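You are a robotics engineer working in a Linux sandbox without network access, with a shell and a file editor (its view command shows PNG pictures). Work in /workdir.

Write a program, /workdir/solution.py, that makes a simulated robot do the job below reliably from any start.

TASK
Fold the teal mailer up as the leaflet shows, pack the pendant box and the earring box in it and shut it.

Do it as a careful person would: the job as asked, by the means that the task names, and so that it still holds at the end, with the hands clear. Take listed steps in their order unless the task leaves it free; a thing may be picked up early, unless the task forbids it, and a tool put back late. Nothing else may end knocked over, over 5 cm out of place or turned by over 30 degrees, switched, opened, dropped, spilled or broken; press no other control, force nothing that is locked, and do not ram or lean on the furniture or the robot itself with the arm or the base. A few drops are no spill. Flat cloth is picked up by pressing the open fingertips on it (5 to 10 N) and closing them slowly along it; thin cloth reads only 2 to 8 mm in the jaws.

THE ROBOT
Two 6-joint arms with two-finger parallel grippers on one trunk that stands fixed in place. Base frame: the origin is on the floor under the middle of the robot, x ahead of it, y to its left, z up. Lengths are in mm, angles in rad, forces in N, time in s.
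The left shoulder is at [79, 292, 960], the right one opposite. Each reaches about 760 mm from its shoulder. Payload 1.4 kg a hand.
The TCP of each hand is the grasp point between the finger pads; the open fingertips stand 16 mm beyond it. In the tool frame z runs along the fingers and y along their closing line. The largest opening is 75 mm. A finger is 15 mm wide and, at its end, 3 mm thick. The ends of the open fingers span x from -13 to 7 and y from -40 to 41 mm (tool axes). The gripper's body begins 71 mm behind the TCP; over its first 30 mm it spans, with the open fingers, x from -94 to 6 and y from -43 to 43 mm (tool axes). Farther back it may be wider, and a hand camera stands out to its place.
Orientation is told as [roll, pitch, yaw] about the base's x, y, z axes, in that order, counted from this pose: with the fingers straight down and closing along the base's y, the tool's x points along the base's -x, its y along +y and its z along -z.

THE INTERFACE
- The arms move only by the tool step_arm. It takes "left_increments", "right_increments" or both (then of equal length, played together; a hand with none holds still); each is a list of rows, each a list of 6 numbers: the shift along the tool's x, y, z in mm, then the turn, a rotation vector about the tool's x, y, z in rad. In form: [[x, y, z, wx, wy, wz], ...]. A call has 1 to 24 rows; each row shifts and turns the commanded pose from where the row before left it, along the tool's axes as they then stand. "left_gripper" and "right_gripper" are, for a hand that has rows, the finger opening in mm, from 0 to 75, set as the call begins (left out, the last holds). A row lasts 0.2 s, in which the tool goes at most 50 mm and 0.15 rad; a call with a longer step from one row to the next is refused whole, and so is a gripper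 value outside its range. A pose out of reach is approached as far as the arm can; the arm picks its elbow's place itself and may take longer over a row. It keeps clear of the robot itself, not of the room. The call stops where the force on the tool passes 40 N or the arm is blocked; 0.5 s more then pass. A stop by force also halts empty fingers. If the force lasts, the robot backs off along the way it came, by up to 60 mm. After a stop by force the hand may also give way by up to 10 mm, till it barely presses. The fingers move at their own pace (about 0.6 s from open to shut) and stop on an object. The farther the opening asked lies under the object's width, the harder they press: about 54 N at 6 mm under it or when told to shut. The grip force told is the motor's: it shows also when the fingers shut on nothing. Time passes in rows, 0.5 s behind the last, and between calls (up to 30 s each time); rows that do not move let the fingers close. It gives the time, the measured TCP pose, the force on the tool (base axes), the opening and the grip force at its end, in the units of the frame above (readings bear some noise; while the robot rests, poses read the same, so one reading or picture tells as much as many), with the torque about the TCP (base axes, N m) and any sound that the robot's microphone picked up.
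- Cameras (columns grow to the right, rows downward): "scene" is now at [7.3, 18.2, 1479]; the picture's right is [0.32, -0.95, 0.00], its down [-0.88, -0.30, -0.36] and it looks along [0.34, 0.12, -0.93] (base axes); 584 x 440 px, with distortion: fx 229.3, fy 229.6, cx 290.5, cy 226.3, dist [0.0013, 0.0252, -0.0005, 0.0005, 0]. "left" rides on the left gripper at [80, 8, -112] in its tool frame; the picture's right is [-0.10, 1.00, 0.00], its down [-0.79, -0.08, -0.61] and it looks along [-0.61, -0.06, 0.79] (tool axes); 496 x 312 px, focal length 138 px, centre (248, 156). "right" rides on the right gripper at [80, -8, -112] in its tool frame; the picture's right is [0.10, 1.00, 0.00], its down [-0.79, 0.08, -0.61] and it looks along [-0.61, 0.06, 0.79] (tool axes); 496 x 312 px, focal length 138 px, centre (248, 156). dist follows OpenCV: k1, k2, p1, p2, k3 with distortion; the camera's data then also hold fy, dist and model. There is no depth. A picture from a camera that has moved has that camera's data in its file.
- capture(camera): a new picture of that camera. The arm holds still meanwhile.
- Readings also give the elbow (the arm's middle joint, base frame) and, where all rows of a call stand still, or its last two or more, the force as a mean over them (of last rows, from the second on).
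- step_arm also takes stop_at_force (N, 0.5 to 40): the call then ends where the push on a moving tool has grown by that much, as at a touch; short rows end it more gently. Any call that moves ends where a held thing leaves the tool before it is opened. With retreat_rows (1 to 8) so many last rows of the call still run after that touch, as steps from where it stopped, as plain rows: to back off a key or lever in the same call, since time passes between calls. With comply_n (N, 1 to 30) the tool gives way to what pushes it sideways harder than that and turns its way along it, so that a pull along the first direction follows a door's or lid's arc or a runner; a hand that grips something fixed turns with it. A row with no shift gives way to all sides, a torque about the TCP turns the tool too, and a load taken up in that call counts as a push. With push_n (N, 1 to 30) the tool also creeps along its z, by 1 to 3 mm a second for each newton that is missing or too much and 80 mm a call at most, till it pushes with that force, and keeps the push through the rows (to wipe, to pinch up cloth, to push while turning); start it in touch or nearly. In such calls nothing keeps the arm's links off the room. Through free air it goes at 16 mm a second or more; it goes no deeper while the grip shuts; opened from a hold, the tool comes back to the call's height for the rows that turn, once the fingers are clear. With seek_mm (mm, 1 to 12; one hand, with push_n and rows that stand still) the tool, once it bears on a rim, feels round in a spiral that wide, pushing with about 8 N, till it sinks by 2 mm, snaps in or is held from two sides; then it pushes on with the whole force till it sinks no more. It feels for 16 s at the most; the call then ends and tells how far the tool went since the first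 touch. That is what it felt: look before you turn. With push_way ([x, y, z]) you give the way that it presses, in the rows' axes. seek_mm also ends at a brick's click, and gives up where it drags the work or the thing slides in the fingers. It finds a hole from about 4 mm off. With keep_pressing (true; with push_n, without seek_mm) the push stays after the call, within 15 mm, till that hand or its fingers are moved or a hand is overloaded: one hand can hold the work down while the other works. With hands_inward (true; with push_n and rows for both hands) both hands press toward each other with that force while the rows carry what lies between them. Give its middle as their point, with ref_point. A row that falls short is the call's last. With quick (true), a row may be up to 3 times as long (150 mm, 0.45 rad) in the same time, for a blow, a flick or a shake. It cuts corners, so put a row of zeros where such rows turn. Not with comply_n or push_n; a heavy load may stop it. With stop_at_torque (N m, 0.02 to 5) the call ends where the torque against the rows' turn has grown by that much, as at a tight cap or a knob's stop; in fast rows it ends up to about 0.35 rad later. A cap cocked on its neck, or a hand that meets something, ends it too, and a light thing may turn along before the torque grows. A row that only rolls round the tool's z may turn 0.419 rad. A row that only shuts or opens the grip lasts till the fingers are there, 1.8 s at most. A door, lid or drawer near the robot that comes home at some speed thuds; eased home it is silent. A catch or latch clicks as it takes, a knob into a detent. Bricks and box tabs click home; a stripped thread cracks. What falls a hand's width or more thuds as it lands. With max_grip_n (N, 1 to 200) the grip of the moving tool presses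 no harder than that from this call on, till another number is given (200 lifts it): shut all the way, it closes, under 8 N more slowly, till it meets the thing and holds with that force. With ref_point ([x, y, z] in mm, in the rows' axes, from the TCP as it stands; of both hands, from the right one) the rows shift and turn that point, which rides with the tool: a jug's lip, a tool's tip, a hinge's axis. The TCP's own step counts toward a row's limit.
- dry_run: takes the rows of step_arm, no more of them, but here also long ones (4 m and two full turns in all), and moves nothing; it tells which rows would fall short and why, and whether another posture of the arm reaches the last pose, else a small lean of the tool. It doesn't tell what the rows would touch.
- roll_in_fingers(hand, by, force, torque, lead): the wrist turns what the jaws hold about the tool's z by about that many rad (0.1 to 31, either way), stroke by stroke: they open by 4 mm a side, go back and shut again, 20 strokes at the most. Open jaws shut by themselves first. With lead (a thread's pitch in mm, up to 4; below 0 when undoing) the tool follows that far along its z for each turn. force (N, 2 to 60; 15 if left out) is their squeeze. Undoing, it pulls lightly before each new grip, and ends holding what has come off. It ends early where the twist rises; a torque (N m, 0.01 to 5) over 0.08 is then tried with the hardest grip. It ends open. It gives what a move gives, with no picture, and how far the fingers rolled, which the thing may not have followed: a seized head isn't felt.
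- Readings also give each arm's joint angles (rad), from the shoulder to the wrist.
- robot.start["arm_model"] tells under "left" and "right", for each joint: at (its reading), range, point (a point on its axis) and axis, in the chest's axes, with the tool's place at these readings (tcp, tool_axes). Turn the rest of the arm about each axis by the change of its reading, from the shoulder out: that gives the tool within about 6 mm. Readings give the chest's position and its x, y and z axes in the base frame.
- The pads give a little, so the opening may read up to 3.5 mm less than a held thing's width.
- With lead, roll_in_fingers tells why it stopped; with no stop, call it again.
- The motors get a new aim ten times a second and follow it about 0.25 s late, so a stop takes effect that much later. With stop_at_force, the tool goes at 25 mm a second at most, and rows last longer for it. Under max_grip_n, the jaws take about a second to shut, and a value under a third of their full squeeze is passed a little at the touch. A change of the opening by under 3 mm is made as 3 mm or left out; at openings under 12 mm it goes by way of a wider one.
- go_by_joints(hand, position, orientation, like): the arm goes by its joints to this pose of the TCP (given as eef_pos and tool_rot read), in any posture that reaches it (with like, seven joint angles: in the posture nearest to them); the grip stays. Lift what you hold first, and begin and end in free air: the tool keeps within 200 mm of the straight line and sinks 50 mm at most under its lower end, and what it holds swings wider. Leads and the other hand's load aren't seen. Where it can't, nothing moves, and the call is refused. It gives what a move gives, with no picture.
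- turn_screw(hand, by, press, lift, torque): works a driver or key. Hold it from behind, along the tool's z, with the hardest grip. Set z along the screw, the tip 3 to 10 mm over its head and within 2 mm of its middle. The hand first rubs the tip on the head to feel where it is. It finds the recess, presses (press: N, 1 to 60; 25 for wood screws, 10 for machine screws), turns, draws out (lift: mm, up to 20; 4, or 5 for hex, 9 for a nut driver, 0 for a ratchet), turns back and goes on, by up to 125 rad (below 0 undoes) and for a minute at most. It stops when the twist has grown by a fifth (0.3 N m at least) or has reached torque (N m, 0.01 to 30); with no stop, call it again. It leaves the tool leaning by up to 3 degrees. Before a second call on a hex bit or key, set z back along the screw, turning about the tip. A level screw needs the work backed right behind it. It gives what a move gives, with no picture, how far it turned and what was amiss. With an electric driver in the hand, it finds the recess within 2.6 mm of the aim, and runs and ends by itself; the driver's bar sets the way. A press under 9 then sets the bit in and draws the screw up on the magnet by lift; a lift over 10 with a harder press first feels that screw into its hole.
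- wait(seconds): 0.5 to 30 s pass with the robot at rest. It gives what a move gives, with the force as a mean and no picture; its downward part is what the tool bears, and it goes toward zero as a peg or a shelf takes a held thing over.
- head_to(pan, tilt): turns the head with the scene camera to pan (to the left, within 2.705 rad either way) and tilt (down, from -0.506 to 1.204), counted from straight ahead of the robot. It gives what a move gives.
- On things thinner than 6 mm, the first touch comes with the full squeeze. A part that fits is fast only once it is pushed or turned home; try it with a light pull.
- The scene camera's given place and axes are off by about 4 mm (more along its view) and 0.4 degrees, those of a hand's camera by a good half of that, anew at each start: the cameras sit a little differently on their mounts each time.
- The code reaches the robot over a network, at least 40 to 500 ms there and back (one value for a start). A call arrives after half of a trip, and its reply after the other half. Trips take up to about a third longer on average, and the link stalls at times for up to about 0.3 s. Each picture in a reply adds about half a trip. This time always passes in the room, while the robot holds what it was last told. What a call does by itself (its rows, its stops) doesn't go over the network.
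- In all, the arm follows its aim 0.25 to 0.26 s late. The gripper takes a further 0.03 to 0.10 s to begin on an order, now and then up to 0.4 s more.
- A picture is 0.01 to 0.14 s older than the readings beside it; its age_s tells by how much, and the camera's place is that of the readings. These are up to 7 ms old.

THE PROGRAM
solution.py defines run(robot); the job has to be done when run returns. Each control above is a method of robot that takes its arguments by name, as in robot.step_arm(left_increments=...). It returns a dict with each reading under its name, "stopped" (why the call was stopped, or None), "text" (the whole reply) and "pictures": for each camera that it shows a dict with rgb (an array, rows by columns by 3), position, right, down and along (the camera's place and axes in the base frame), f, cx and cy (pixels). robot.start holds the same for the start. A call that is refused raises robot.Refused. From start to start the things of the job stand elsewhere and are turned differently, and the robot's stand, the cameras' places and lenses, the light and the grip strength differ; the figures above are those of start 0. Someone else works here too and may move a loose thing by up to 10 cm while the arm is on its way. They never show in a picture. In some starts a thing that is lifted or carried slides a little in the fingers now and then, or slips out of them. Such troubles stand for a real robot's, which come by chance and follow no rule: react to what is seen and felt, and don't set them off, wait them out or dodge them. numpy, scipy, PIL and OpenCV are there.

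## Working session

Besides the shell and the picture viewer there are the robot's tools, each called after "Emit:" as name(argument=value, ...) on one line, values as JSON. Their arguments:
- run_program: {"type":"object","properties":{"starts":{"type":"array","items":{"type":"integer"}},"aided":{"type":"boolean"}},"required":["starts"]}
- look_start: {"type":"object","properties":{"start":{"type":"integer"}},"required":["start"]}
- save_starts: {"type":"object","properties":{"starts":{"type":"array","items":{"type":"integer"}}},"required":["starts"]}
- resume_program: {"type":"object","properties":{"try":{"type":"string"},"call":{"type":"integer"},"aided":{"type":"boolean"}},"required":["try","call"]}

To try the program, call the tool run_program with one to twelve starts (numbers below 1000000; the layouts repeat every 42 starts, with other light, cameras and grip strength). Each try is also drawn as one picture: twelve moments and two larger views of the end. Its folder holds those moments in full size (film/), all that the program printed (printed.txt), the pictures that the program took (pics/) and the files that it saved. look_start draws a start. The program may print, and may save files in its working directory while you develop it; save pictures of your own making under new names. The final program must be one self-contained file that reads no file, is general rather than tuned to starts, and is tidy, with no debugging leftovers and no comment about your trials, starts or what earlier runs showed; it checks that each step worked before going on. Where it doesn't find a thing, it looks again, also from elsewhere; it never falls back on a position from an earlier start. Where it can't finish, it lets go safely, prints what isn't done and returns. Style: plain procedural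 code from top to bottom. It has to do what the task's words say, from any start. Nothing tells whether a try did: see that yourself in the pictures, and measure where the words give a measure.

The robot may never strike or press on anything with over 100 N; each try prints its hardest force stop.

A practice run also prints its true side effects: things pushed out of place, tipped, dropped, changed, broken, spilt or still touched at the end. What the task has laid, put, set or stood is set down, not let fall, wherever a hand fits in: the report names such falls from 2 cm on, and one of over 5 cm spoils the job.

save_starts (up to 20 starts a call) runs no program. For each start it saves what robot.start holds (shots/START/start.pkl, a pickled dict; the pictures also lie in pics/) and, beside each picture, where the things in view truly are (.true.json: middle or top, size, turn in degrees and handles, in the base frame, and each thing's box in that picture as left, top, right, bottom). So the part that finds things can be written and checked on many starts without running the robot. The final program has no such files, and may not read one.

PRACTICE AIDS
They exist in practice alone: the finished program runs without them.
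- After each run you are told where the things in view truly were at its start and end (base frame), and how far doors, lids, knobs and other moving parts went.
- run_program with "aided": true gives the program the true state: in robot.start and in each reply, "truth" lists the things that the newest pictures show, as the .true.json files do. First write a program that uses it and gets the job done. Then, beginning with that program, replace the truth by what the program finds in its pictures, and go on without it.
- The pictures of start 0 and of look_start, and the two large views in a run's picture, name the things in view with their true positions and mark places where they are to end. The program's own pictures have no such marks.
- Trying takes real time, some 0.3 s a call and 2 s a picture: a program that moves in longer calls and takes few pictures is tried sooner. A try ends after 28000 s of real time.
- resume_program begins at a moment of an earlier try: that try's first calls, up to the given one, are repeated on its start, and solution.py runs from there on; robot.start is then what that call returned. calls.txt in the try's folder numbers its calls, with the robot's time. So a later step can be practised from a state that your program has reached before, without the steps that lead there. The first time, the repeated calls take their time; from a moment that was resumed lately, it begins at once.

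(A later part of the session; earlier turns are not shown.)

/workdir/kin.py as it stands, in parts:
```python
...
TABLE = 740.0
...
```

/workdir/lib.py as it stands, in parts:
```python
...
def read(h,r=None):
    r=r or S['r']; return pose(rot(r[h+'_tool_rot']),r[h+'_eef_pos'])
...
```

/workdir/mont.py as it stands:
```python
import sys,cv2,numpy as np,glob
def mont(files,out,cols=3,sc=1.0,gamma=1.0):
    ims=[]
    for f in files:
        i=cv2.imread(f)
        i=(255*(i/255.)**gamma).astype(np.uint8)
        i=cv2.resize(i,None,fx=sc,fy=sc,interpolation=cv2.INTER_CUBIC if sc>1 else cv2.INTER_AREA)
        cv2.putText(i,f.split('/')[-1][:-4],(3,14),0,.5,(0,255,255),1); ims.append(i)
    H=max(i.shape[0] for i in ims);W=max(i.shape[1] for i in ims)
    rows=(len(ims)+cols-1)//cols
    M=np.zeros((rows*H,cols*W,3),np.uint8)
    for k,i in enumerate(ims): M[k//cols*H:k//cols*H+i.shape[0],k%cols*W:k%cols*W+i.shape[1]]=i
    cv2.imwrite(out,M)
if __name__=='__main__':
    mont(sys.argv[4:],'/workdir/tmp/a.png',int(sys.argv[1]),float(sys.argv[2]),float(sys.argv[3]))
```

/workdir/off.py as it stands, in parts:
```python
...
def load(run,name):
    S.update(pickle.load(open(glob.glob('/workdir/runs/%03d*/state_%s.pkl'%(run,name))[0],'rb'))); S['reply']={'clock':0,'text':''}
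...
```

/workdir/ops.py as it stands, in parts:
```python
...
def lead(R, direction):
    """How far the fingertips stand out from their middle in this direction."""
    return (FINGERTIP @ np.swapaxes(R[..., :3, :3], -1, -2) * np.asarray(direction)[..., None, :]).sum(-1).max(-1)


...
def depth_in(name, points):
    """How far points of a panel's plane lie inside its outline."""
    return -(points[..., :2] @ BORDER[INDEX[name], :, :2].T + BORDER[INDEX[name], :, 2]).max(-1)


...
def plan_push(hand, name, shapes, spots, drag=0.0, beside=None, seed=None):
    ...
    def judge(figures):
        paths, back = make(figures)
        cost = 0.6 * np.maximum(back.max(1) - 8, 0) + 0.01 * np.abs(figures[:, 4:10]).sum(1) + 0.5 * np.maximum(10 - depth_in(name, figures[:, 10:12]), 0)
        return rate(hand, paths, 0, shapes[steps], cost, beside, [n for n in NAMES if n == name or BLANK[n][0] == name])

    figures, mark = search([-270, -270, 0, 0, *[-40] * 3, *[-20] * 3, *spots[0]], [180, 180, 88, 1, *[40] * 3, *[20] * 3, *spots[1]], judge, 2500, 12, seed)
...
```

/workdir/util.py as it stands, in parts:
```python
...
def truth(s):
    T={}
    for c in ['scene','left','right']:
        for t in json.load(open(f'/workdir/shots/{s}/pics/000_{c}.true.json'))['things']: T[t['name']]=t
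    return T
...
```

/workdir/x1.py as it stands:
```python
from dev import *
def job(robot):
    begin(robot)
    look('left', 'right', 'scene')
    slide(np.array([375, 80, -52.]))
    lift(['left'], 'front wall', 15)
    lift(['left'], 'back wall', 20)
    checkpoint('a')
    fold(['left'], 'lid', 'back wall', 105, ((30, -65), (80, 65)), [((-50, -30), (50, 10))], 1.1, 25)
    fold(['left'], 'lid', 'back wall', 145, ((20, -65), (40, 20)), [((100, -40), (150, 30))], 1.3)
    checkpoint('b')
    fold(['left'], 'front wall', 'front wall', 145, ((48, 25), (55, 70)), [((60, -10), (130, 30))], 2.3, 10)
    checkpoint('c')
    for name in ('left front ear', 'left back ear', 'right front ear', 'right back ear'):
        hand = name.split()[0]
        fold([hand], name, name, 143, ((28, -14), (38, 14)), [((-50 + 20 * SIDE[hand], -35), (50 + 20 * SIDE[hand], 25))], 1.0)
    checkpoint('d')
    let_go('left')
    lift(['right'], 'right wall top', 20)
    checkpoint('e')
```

```bash
cd /workdir && cat fit0.py cal0.py; cat shots/15/pics/*scene*.true.json | python3 -c "
import json,sys
d=json.load(sys.stdin)
d=d if isinstance(d,list) else d.get('things',d)
for t in d: print(t)
" | cut -c1-330
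```

```text
from lib import *
from util import proj
from scipy.optimize import least_squares
from scipy.ndimage import map_coordinates
half=[(0,-104),(7,-107),(10,-114),(90,-114),(90,-112),(112,-112),(137,-97.5),(137,-54),None,(137,-52),(156.3,-52),(156.3,-48.5),(224,-45.5),(224,-10),None,(224,10),(224,45.5),(156.3,48.5),(156.3,52),(137,52),None,(137,54),(137,97.5),(112,112),(92,112),None,(100,122),(120,138),(136,159),(136,186),(82,205),(82,214),None,(77,214),(77,252),(72,265),(59,270),(0,270)]
P=[];N=[]
for a,b in zip(half,half[1:]):
    if a is None or b is None: continue
    a=np.array(a,float);b=np.array(b,float);L=np.linalg.norm(b-a)
    if L<8: continue
    n=int(L/4);d=(b-a)/L
    for t in np.linspace(2,L-2,n):
        p=a+d*t;P+=[[p[0],p[1],3],[-p[0],p[1],3]];N+=[[d[1],-d[0],0],[-d[1],-d[0],0]]
P=np.array(P);N=np.array(N)
def camT(p): return pose(Rot.from_matrix(np.stack([p['right'],p['down'],p['along']],1)).as_matrix(),p['position'])
def pr(p,C,X):
    d=app(inv(C),X);z=np.maximum(d[...,2:],1);return d[...,:2]/z*p['f']+[p['cx'],p['cy']]
def fit(p,C,off=0):
    im=cv2.GaussianBlur(p['rgb'].astype(np.float32),(0,0),.7)
    t=((im[...,1]+im[...,2])/2-im[...,0])/(im.sum(-1)+30)*3
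    lum=im.mean(-1)
    for rng in (22,14,8,4,3,3):
        X=P.copy(); X[:,2]=np.where(((C[:3,3]-P)*N).sum(1)>0,.5,3)
        u=pr(p,C,X);u2=pr(p,C,X+np.cross([0,0,1],N));tn=u2-u;tn/=np.linalg.norm(tn,axis=1,keepdims=True)+1e-9
        n=np.stack([tn[:,1],-tn[:,0]],1);n*=np.sign(((pr(p,C,X+N)-u)*n).sum(1))[:,None]
        s=np.arange(-rng-3,rng+3.1,.5);Q=u[:,None]+s[None,:,None]*n[:,None]-off
        v=map_coordinates(t,[Q[...,1],Q[...,0]],order=1,cval=np.nan)
        l=map_coordinates(im[...,0],[Q[...,1],Q[...,0]],order=1,cval=np.nan)
        g=np.where((v[:,:-12]>.15)&(v[:,12:]<-.1),l[:,8:-4]-l[:,4:-8],0);g=np.nan_to_num(g)
        k=g.argmax(1);ok=(g.max(1)>10)&(app(inv(C),X)[:,2]>20)
        w=np.clip(g-.6*g.max(1,keepdims=True),0,None)*(np.abs(np.arange(g.shape[1])-k[:,None])<5)
        d=(w*s[6:-6]).sum(1)/(w.sum(1)+1e-9)
        tgt=u+d[:,None]*n
        f=lambda x:((pr(p,C@pose(expm(x[:3]/200),x[3:]),X[ok])-tgt[ok])*n[ok]).sum(1)
        r=least_squares(lambda x:np.r_[f(x),x*.03],np.zeros(6),loss='cauchy',f_scale=max(.4,rng/6))
        C=C@pose(expm(r.x[:3]/200),r.x[3:])
    return C,ok.sum(),np.median(np.abs(f(r.x)))
if __name__=='__main__':
  import sys
  L=pickle.load(open(sys.argv[1]+'/log.pkl','rb'));out=[]
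  for e in L:
    S['truth']={t['name']:t for t in e['truth']}
    if 'teal mailer' not in S['truth']: continue
    M=true_M();p=e['pic'];C0=inv(M)@camT(p);C,n,res=fit(p,C0)
    h=e['cam'];T0=inv(M)@read(h,e['r']);T=C@inv(C0)@T0
    print(h,n,round(res,2),M[:2,3],'dp',M[:3,:3]@(T[:3,3]-T0[:3,3]),'dR',np.degrees(M[:3,:3]@logm(T[:3,:3]@T0[:3,:3].T)),'tool',np.degrees(logm(T0[:3,:3].T@T[:3,:3])),np.degrees(np.array(e['r'][h+'_joint angles'])[J]).astype(int))
    out.append(dict(e,C=C,M=M,n=n,res=res))
  pickle.dump(out,open('tmp/cal_'+sys.argv[1].split('/')[-1]+'.pkl','wb'))
from fit0 import *
import util,sys
D=pickle.load(open('tmp/cal_007_start15.pkl','rb'));st=util.start(15)
def grav(m,q):
    T,A,Pp=fk(m,q,True)
    ms=[(1,(Pp[1]+Pp[2])/2,1.4),(2,(Pp[2]+Pp[3])/2,1.0),(3,Pp[4],.45),(4,Pp[5],.4),(5,app(T,[-44,0,-110]),.7)]
    return np.array([sum(np.cross(c-Pp[i],[0,0,-9.81*w])@A[i] for k,c,w in ms if k>=i) for i in range(6)])/1000
for h in HANDS:
    m=arm_model(st,h);E=[e for e in D if e['cam']==h]
    if h=='right': E=E[:11]+E[12:13]+E[14:]
    qs=[np.array(e['r'][h+'_joint angles'])[J] for e in E]
    print(h,'fk-read',np.array([fk(m,q)[:3,3]-read(h,e['r'])[:3,3] for q,e in zip(qs,E)]).std(0))
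    G=[grav(m,q) for q in qs]
    Qc=[ik(m,e['cmd'][h],q)[0]-q for q,e in zip(qs,E)]
    for mode in range(4):
        def f(x):
            o=[]
            for e,q,g,dq in zip(E,qs,G,Qc):
                T0=read(h,e['r']);K=inv(T0)@camT(e['pic'])
                d=x[:6]/100+(mode>=1)*x[12:18]/100*g+(mode==2)*x[18:24]*dq+(mode==3)*x[18:24]/100*np.tanh(g*3)
                T=fk(m,q+d)@inv(fk(m,q))@T0@K@pose(expm(x[6:9]/100),x[9:12])@inv(K)
                Tt=pose(np.eye(3),-x[24:27])@e['M']@e['C']@inv(K)
                o.append(np.r_[T[:3,3]-Tt[:3,3],150*logm(T[:3,:3]@Tt[:3,:3].T)])
            return np.array(o)
        r=least_squares(lambda x:np.r_[f(x).ravel(),x[:6]*.1,x[6:9]*2,x[9:12]*.4,x[12:24]*.2,x[24:]*.1],np.zeros(27))
        np.set_printoptions(precision=2)
        print(mode,f(r.x).std(0),'\n   ',r.x[:6],r.x[6:12],r.x[12:18],r.x[18:24],r.x[24:])
{'name': 'teal mailer', 'centre': [446.0, 45.0, 741.0], 'size': [186.0, 103.0, 3.0], 'yaw': -75.0, 'tilt': 0, 'foot_top_z': [740.0, 743.0], 'box': [230, 234, 308, 290]}
{'name': 'pendant box', 'centre': [646.0, -106.0, 762.0], 'size': [75.0, 52.0, 20.0], 'yaw': -159.0, 'tilt': 0, 'foot_top_z': [752.0, 772.0], 'box': [306, 171, 335, 203]}
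{'name': 'teal mailer inside', 'top': [450.0, 46.0, 743.0], 'size': [142.0, 76.0], 'yaw': -75.0}
{'name': 'earring box', 'centre': [674.0, -192.0, 761.0], 'size': [48.0, 48.0, 18.0], 'yaw': -159.0, 'tilt': 0, 'foot_top_z': [752.0, 770.0], 'box': [338, 166, 361, 188]}
{'name': 'teal mailer left inner wall', 'centre': [398.0, 233.0, 741.0], 'handles': [[392.0, 255.0, 741.0]], 'moves': 'turns', 'axis': [0.97, 0.25, 0.0], 'pivot': [405.0, 203.0, 741.0], 'now': -0.0, 'shut_open': [90.0, 0.0], 'box': [183, 262, 214, 303]}
{'name': 'mailer leaflet', 'centre': [601.0, 436.0, 873.0], 'size': [420.0, 193.0, 265.0], 'yaw': -47.0, 'tilt': 0, 'foot_top_z': [740.0, 1005.0], 'box': [-10, 98, 205, 292]}
{'name': 'teal mailer left wall top', 'centre': [406.0, 200.0, 741.0], 'moves': 'turns', 'axis': [0.97, 0.25, 0.0], 'pivot': [407.0, 196.0, 741.0], 'now': -0.0, 'shut_open': [90.0, 0.0], 'box': [205, 262, 217, 298]}
{'name': 'teal mailer left outer wall', 'centre': [415.0, 166.0, 741.0], 'moves': 'turns', 'axis': [0.97, 0.25, 0.0], 'pivot': [423.0, 135.0, 741.0], 'now': -0.0, 'shut_open': [90.0, 0.0], 'box': [207, 254, 241, 298]}
{'name': 'teal mailer left front ear', 'centre': [339.0, 133.0, 741.0], 'handles': [[339.0, 151.0, 741.0]], 'moves': 'turns', 'axis': [0.97, 0.25, 0.0], 'pivot': [343.0, 111.0, 741.0], 'now': -0.0, 'shut_open': [90.0, 0.0], 'box': [225, 291, 248, 315]}
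{'name': 'teal mailer left back ear', 'centre': [497.0, 175.0, 741.0], 'handles': [[489.0, 190.0, 741.0]], 'moves': 'turns', 'axis': [0.97, 0.25, 0.0], 'pivot': [505.0, 153.0, 741.0], 'now': 0.0, 'shut_open': [90.0, 0.0], 'box': [210, 233, 231, 257]}
```

```bash
cd /workdir && python3 - <<'E'
import util,json
for s in (0,15,3):
    T=util.truth(s)
    print(s,[ (n,{k:v for k,v in t.items() if k in('handles','shut_open','now','centre')}) for n,t in T.items() if 'mailer' in n][:20] if s==0 else '')
E
python3 mont.py 2 1.5 0.8 runs/043_start15/film/*0[159]*.png runs/043_start15/film/*11*.png; ls runs/043_start15/film
```

```text
0 [('teal mailer', {'centre': [285.0, 130.0, 741.0]}), ('teal mailer inside', {}), ('teal mailer right back ear', {'centre': [408.0, 196.0, 741.0], 'handles': [[424.0, 190.0, 741.0]], 'now': 0.0, 'shut_open': [90.0, 0.0]}), ('teal mailer right outer wall', {'centre': [409.0, 114.0, 741.0], 'now': -0.0, 'shut_open': [90.0, 0.0]}), ('teal mailer back wall', {'centre': [296.0, 213.0, 741.0], 'now': -0.0, 'shut_open': [90.0, 0.0]}), ('teal mailer right wall top', {'centre': [444.0, 109.0, 741.0], 'now': -0.0, 'shut_open': [90.0, 0.0]}), ('teal mailer right lid wing', {'centre': [411.0, 279.0, 741.0], 'handles': [[435.0, 286.0, 741.0]], 'now': 0.0, 'shut_open': [90.0, 0.0]}), ('teal mailer right inner wall', {'centre': [477.0, 105.0, 741.0], 'handles': [[500.0, 101.0, 741.0]], 'now': -0.0, 'shut_open': [90.0, 0.0]}), ('teal mailer right front ear', {'centre': [386.0, 34.0, 741.0], 'handles': [[403.0, 36.0, 741.0]], 'now': -0.0, 'shut_open': [90.0, 0.0]}), ('teal mailer lid', {'centre': [307.0, 293.0, 741.0], 'now': -0.0, 'shut_open': [90.0, 0.0]}), ('teal mailer front wall', {'centre': [274.0, 48.0, 741.0], 'now': 0.0, 'shut_open': [90.0, 0.0]}), ('teal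 mailer left back ear', {'centre': [184.0, 226.0, 741.0], 'handles': [[167.0, 225.0, 741.0]], 'now': 0.0, 'shut_open': [90.0, 0.0]}), ('teal mailer left outer wall', {'centre': [161.0, 147.0, 741.0], 'now': -0.0, 'shut_open': [90.0, 0.0]}), ('teal mailer tuck flap', {'centre': [317.0, 370.0, 741.0], 'handles': [[320.0, 390.0, 741.0]], 'now': -0.0, 'shut_open': [90.0, 0.0]})]
15 
3 
00_85s.png
01_103s.png
02_124s.png
03_149s.png
04_178s.png
05_217s.png
06_237s.png
07_284s.png
08_329s.png
09_392s.png
10_436s.png
11_463s.png
```

```bash
cd /workdir && python3 - <<'E'
import util,cv2,numpy as np,glob
# find picture in which the leaflet is largest
best=[]
for s in range(42):
    for c in ('scene','left','right'):
        import json
        for t in json.load(open(f'shots/{s}/pics/000_{c}.true.json'))['things']:
            if t['name']=='mailer leaflet':
                b=t['box'];H=440 if c=='scene' else 312;W=584 if c=='scene' else 496
                if b[0]>=0 and b[1]>=0 and b[2]<=W and b[3]<=H: best.append(((b[2]-b[0])*(b[3]-b[1]),s,c,b))
best.sort(reverse=True);print(best[:6])
ims=[]
for _,s,c,b in best[:4]:
    i=cv2.imread(f'shots/{s}/pics/000_{c}.png')[b[1]:b[3],b[0]:b[2]]
    ims.append(cv2.resize(i,(700,600),interpolation=cv2.INTER_CUBIC))
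cv2.imwrite('tmp/b.png',np.vstack([np.hstack(ims[:2]),np.hstack(ims[2:])]))
E
```

```text
[(54288, 8, 'left', [262, 66, 496, 298]), (45649, 17, 'scene', [70, 37, 261, 276]), (23668, 8, 'scene', [106, 16, 300, 138]), (17052, 17, 'left', [176, 138, 274, 312]), (13750, 15, 'left', [216, 127, 341, 237]), (12978, 15, 'right', [393, 155, 496, 281])]
```

View /workdir/tmp/b.png

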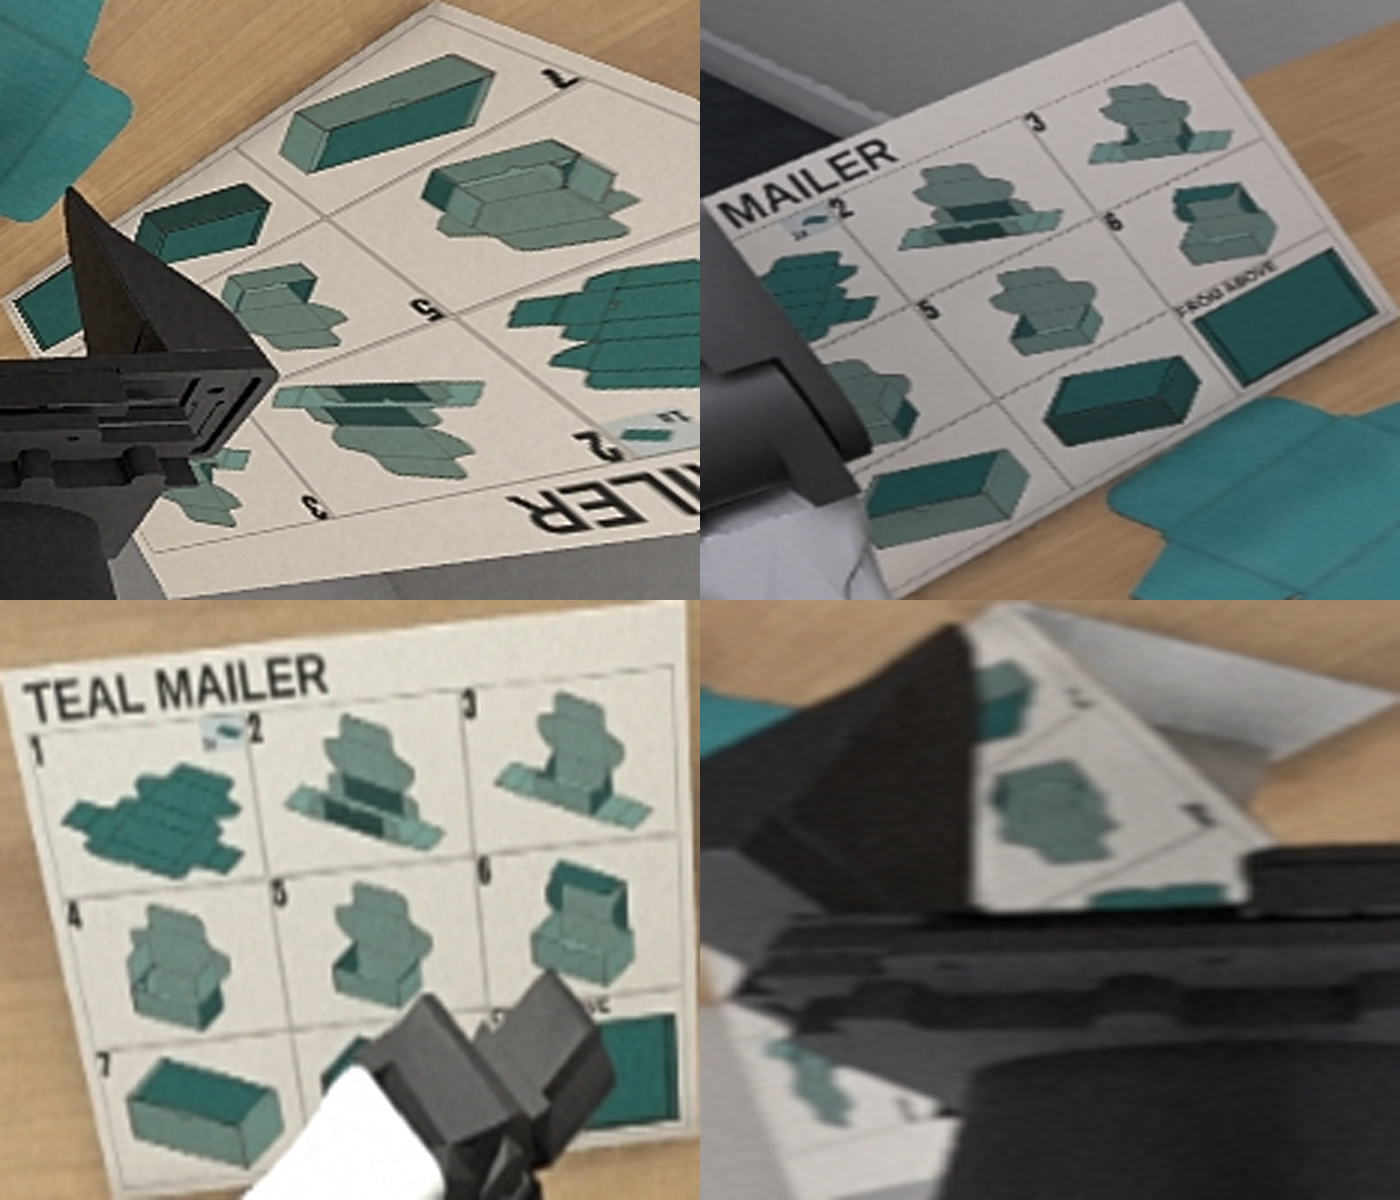

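View /workdir/tmp/a.png

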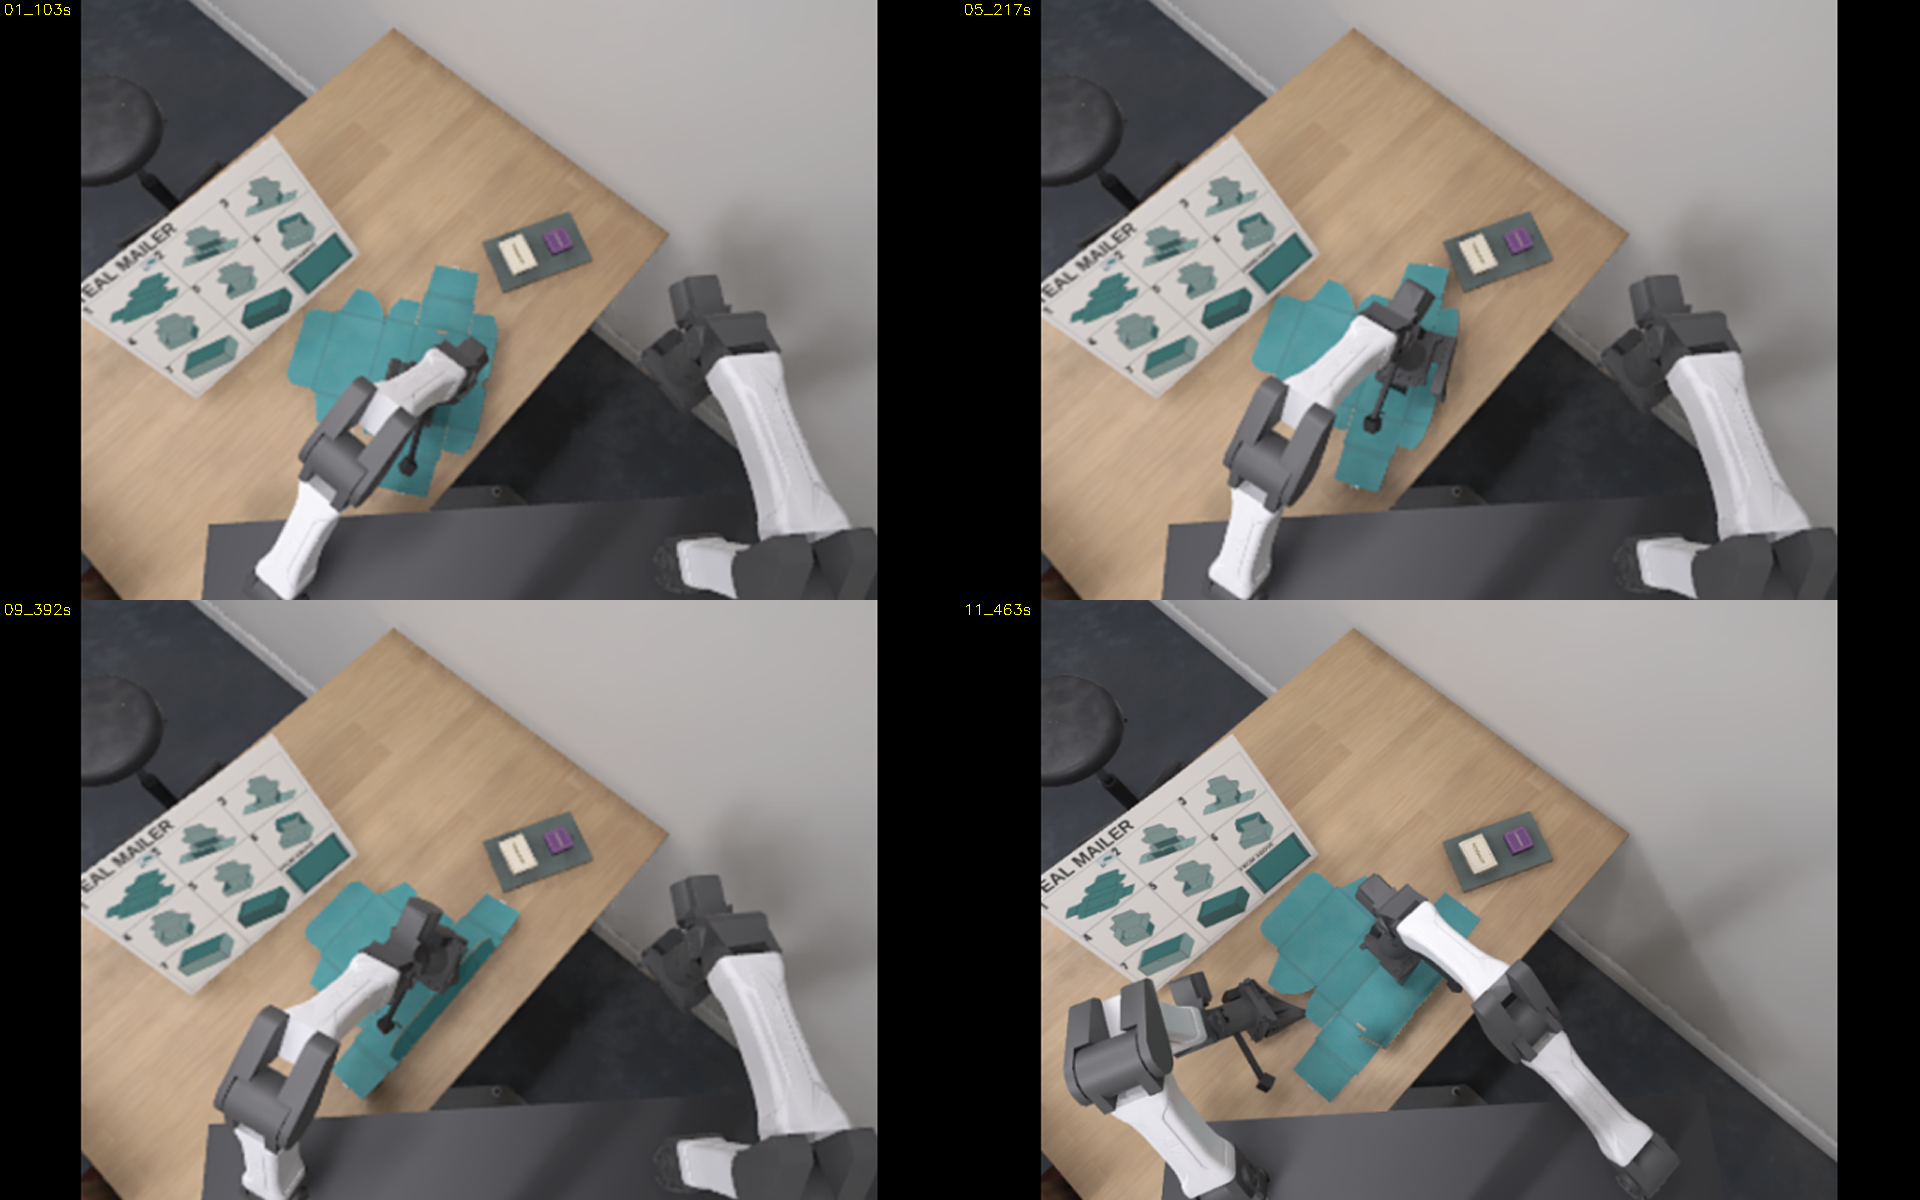

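```bash
cd /workdir && python3 - <<'E'
s=open('ops.py').read()
s=s.replace("""0.5 * np.maximum(10 - depth_in(name, figures[:, 10:12]), 0)
""","""0.5 * np.maximum(10 - depth_in(name, figures[:, 10:12]), 0)
        cost += 2 * np.maximum(TABLE + 3 + lead(paths[:, 0], [0, 0, -1]) - paths[:, 0, 2, 3], 0)
""")
open('ops.py','w').write(s)
s=open('x1.py').read()
s=s.replace("'front wall', 15)","'front wall', 27)")
open('x1.py','w').write(s)
E
./mk.sh kin.py model.py motion.py ops.py dev.py x1.py && time python3 fake.py 15 2>&1 | grep -v 'TRUTH\|touch\|gripped\|begun\|rolled\|pushed' | cut -c1-200
```

```text
   0.0 slide [410.5  62.5 -63.8] -1.147216332429771
   5.7 press left (-54.1 165.1 4.0|y155 l12>-142) (-54.1 165.1 4.0|y155 l12>-142) [0, 0, 0]
  12.4 press right (49.7 -82.6 3.9|y-148 l9>-107) (49.7 -82.6 3.9|y-148 l9>-107) [0, 0, 0]
  21.2 lever left front wall 47.6501460665066 mark 12.9 (-32.4 -77.0 1.5|y0 l2>-79) (-32.4 -67.4 24.8|y-0 l39>90)
  48.5 lever left front wall 75.83478948109254 mark 8.1 (-39.9 -76.6 5.4|y-0 l4>85) (-39.9 -57.6 31.1|y3 l58>98)
  69.5 lever left back wall 47.60937680419973 mark 13.4 (-104.6 76.0 1.5|y-0 l2>90) (-104.6 66.7 24.3|y1 l38>-86)
  91.1 lever left back wall 77.9381021194598 mark 3.9 (-104.5 75.7 5.2|y0 l4>-63) (-104.5 56.3 30.7|y5 l59>-80)
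 111.9 CHECKPOINT a call 62
 111.9 plan left lid push 5.5 pin 13.2 (-65.0 173.6 75.9|y142 l58>149) (-65.0 24.7 115.9|y138 l82>135) (0.7 -9.3 5.9|y-164 l37>-50)
 122.3 press right (0.7 -9.3 5.9|y-164 l37>-50) (0.7 -9.3 5.9|y-164 l37>-50) [0, 0, 0]
 122.3 push left lid mark 6.0 (-65.0 173.8 76.4|y151 l61>150) (-65.0 111.4 119.5|y141 l65>137) (-65.0 25.1 116.5|y148 l84>136)
 140.9 plan left lid push 14.4 pin 13.3 (-19.2 107.9 86.5|y90 l66>142) (-19.2 -29.9 62.7|y92 l62>149) (127.9 -4.7 6.1|y31 l33>-23)
 152.4 press right (127.9 -4.7 6.1|y31 l33>-23) (127.9 -4.7 6.1|y31 l33>-23) [0, 0, 0]
 152.4 push left lid mark 14.5 (-15.4 108.4 87.5|y98 l66>142) (-15.4 45.4 104.4|y102 l61>143) (-15.4 -30.9 63.2|y100 l61>152)
 168.2 CHECKPOINT b call 100
 168.2 plan left front wall push 4.4 pin 8.8 (40.7 -102.1 19.9|y-20 l26>-112) (40.7 -19.0 28.5|y-58 l30>-134) (129.3 29.1 7.6|y96 l52>-33)
 176.7 press right (129.3 29.1 7.6|y96 l52>-33) (129.3 29.1 7.6|y96 l52>-33) [0, 0, 0]
 176.7 push left front wall mark 5.2 (52.8 -102.3 20.6|y-15 l29>-128) (52.8 -62.0 48.9|y3 l47>-145) (52.8 -18.6 28.8|y34 l38>-143)
 193.3 CHECKPOINT c call 120
 193.3 plan left left front ear push 12.0 pin 11.0 (-126.8 -61.1 45.6|y-31 l7>142) (-65.1 -25.0 46.8|y-48 l35>154) (67.8 0.3 6.7|y-174 l35>-7)
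 206.3 press right (67.8 0.3 6.7|y-174 l35>-7) (67.8 0.3 6.7|y-174 l35>-7) [0, 0, 0]
 206.3 push left left front ear mark 12.1 (-126.9 -61.0 45.5|y-30 l6>142) (-112.3 -23.3 46.8|y-44 l30>159) (-64.9 -25.1 46.8|y-48 l37>156)
 219.7 plan left left back ear push 2.8 pin 12.0 (-118.1 59.2 26.1|y128 l51>163) (-69.8 32.4 27.0|y153 l52>166) (70.0 -12.0 4.3|y-7 l12>-5)
 234.8 press right (70.0 -12.0 4.3|y-7 l12>-5) (70.0 -12.0 4.3|y-7 l12>-5) [0, 0, 0]
 234.8 push left left back ear mark 3.1 (-118.3 59.2 26.1|y128 l51>162) (-108.3 30.2 27.1|y151 l48>172) (-69.7 32.3 27.0|y153 l52>165)
 249.2 plan right right front ear push 14.4 pin 13.5 (120.3 -56.8 40.3|y1 l35>-55) (69.6 -29.6 41.2|y23 l39>3) (-18.4 -5.0 6.3|y-18 l30>-179)
 265.9 press left (-18.4 -5.0 6.3|y-18 l30>-179) (-18.4 -5.0 6.3|y-18 l30>-179) [0, 0, 0]
 265.9 push right right front ear mark 14.5 (120.4 -56.3 39.6|y-5 l37>-58) (109.0 -28.7 40.6|y23 l39>-24) (69.8 -29.2 40.5|y40 l41>-2)
 279.9 plan right right back ear push 11.5 pin -13.1 (126.7 60.6 45.6|y1 l34>-22) (64.0 26.6 46.9|y6 l25>-61) (-28.1 5.9 7.9|y-31 l48>175)
 288.2 press left (-28.1 5.9 7.9|y-31 l48>175) (-28.1 5.9 7.9|y-31 l48>175) [0, 0, 0]
 288.2 push right right back ear mark 11.5 (126.3 60.3 46.5|y-2 l34>-21) (113.0 24.3 47.8|y1 l50>-27) (63.7 27.7 47.6|y11 l37>-46)
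 301.2 CHECKPOINT d call 196
Traceback (most recent call last):
  File "solution.py", line 925, in run
    try: job(robot)
         ~~~^^^^^^^
  File "solution.py", line 946, in job
    lift(['right'], 'right wall top', 20)
    ~~~~^^^^^^^^^^^^^^^^^^^^^^^^^^^^^^^^^
  File "solution.py", line 746, in lift
    lever(hands, name)
    ~~~~~^^^^^^^^^^^^^
  File "solution.py", line 711, in lever
    raise Trouble('no hand can reach the ' + name)
Trouble: no hand can reach the right wall top
calls 150 cpu 93
real	1m32.930s
user	1m28.713s
sys	0m4.474s
```

Emit:
run_program(starts=[15], aided=true)

```text
start 15: the program ran to its end; ended at 515 s after 331 calls; force stops 0; side effects: none; picture: runs/044_start15/film.png
truly, at the start (base frame, mm): teal mailer middle [446.0, 45.0, 741.0], turned -75.0 degrees; pendant box middle [646.0, -106.0, 762.0], turned -159.0 degrees; teal mailer inside top [450.0, 46.0, 743.0], turned -75.0 degrees; earring box middle [674.0, -192.0, 761.0], turned -159.0 degrees; teal mailer left inner wall middle [398.0, 233.0, 741.0], turned to -0.0 degrees (shut 90.0, open 0.0); mailer leaflet middle [601.0, 436.0, 873.0], turned -47.0 degrees; teal mailer left wall top middle [406.0, 200.0, 741.0], turned to -0.0 degrees (shut 90.0, open 0.0); teal mailer left outer wall middle [415.0, 166.0, 741.0], turned to -0.0 degrees (shut 90.0, open 0.0); teal mailer left front ear middle [339.0, 133.0, 741.0], turned to -0.0 degrees (shut 90.0, open 0.0); teal mailer left back ear middle [497.0, 175.0, 741.0], turned to 0.0 degrees (shut 90.0, open 0.0)
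truly, at the end (base frame, mm): teal mailer middle [405.0, 112.0, 742.0], turned -78.0 degrees; pendant box middle [646.0, -106.0, 762.0], turned -159.0 degrees; teal mailer inside top [409.0, 113.0, 743.0], turned -78.0 degrees; earring box middle [674.0, -192.0, 761.0], turned -159.0 degrees; teal mailer right inner wall middle [446.0, -74.0, 754.0], turned to 25.0 degrees (shut 90.0, open 0.0); teal mailer right wall top middle [439.0, -44.0, 742.0], turned to -0.2 degrees (shut 90.0, open 0.0); teal mailer right front ear middle [376.0, -9.0, 772.0], turned to 11.3 degrees (shut 90.0, open 0.0); teal mailer right outer wall middle [432.0, -10.0, 742.0], turned to 0.0 degrees (shut 90.0, open 0.0); teal mailer right back ear middle [493.0, 17.0, 768.0], turned to 1.2 degrees (shut 90.0, open 0.0); teal mailer right lid wing middle [530.0, 32.0, 841.0], turned to 0.3 degrees (shut 90.0, open 0.0); teal mailer front wall middle [347.0, 100.0, 772.0], turned to 75.6 degrees (shut 90.0, open 0.0); teal mailer back wall middle [470.0, 127.0, 769.0], turned to 61.8 degrees (shut 90.0, open 0.0); teal mailer lid middle [507.0, 135.0, 841.0], turned to 0.1 degrees (shut 90.0, open 0.0); teal mailer left front ear middle [347.0, 198.0, 776.0], turned to 75.6 degrees (shut 90.0, open 0.0); teal mailer left lid wing middle [484.0, 238.0, 841.0], turned to 0.6 degrees (shut 90.0, open 0.0); teal mailer left inner wall middle [363.0, 302.0, 742.0], turned to 0.8 degrees (shut 90.0, open 0.0)
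truly, parts that move: teal mailer left inner wall turns from 90 (shut) to 0 (open) degrees: -0 at the start, -0 to 1 on the way, 0.8 at the end; teal mailer left wall top turns from 90 (shut) to 0 (open) degrees: -0 at the start, -0 to 1.1 on the way, 0.9 at the end; teal mailer left outer wall turns from 90 (shut) to 0 (open) degrees: -0 at the start, -0 to 2.7 on the way, 0 at the end; teal mailer left front ear turns from 90 (shut) to 0 (open) degrees: -0 at the start, -1.2 to 138.1 on the way, 75.6 at the end; teal mailer left back ear turns from 90 (shut) to 0 (open) degrees: 0 at the start, -1.2 to 131.9 on the way, 73.8 at the end; teal mailer left lid wing turns from 90 (shut) to 0 (open) degrees: 0 at the start, -1.1 to 0.8 on the way, 0.6 at the end; teal mailer lid turns from 90 (shut) to 0 (open) degrees: -0 at the start, -1.4 to 12.2 on the way, 0.1 at the end; teal mailer back wall turns from 90 (shut) to 0 (open) degrees: -0 at the start, -0.1 to 139 on the way, 61.8 at the end
```

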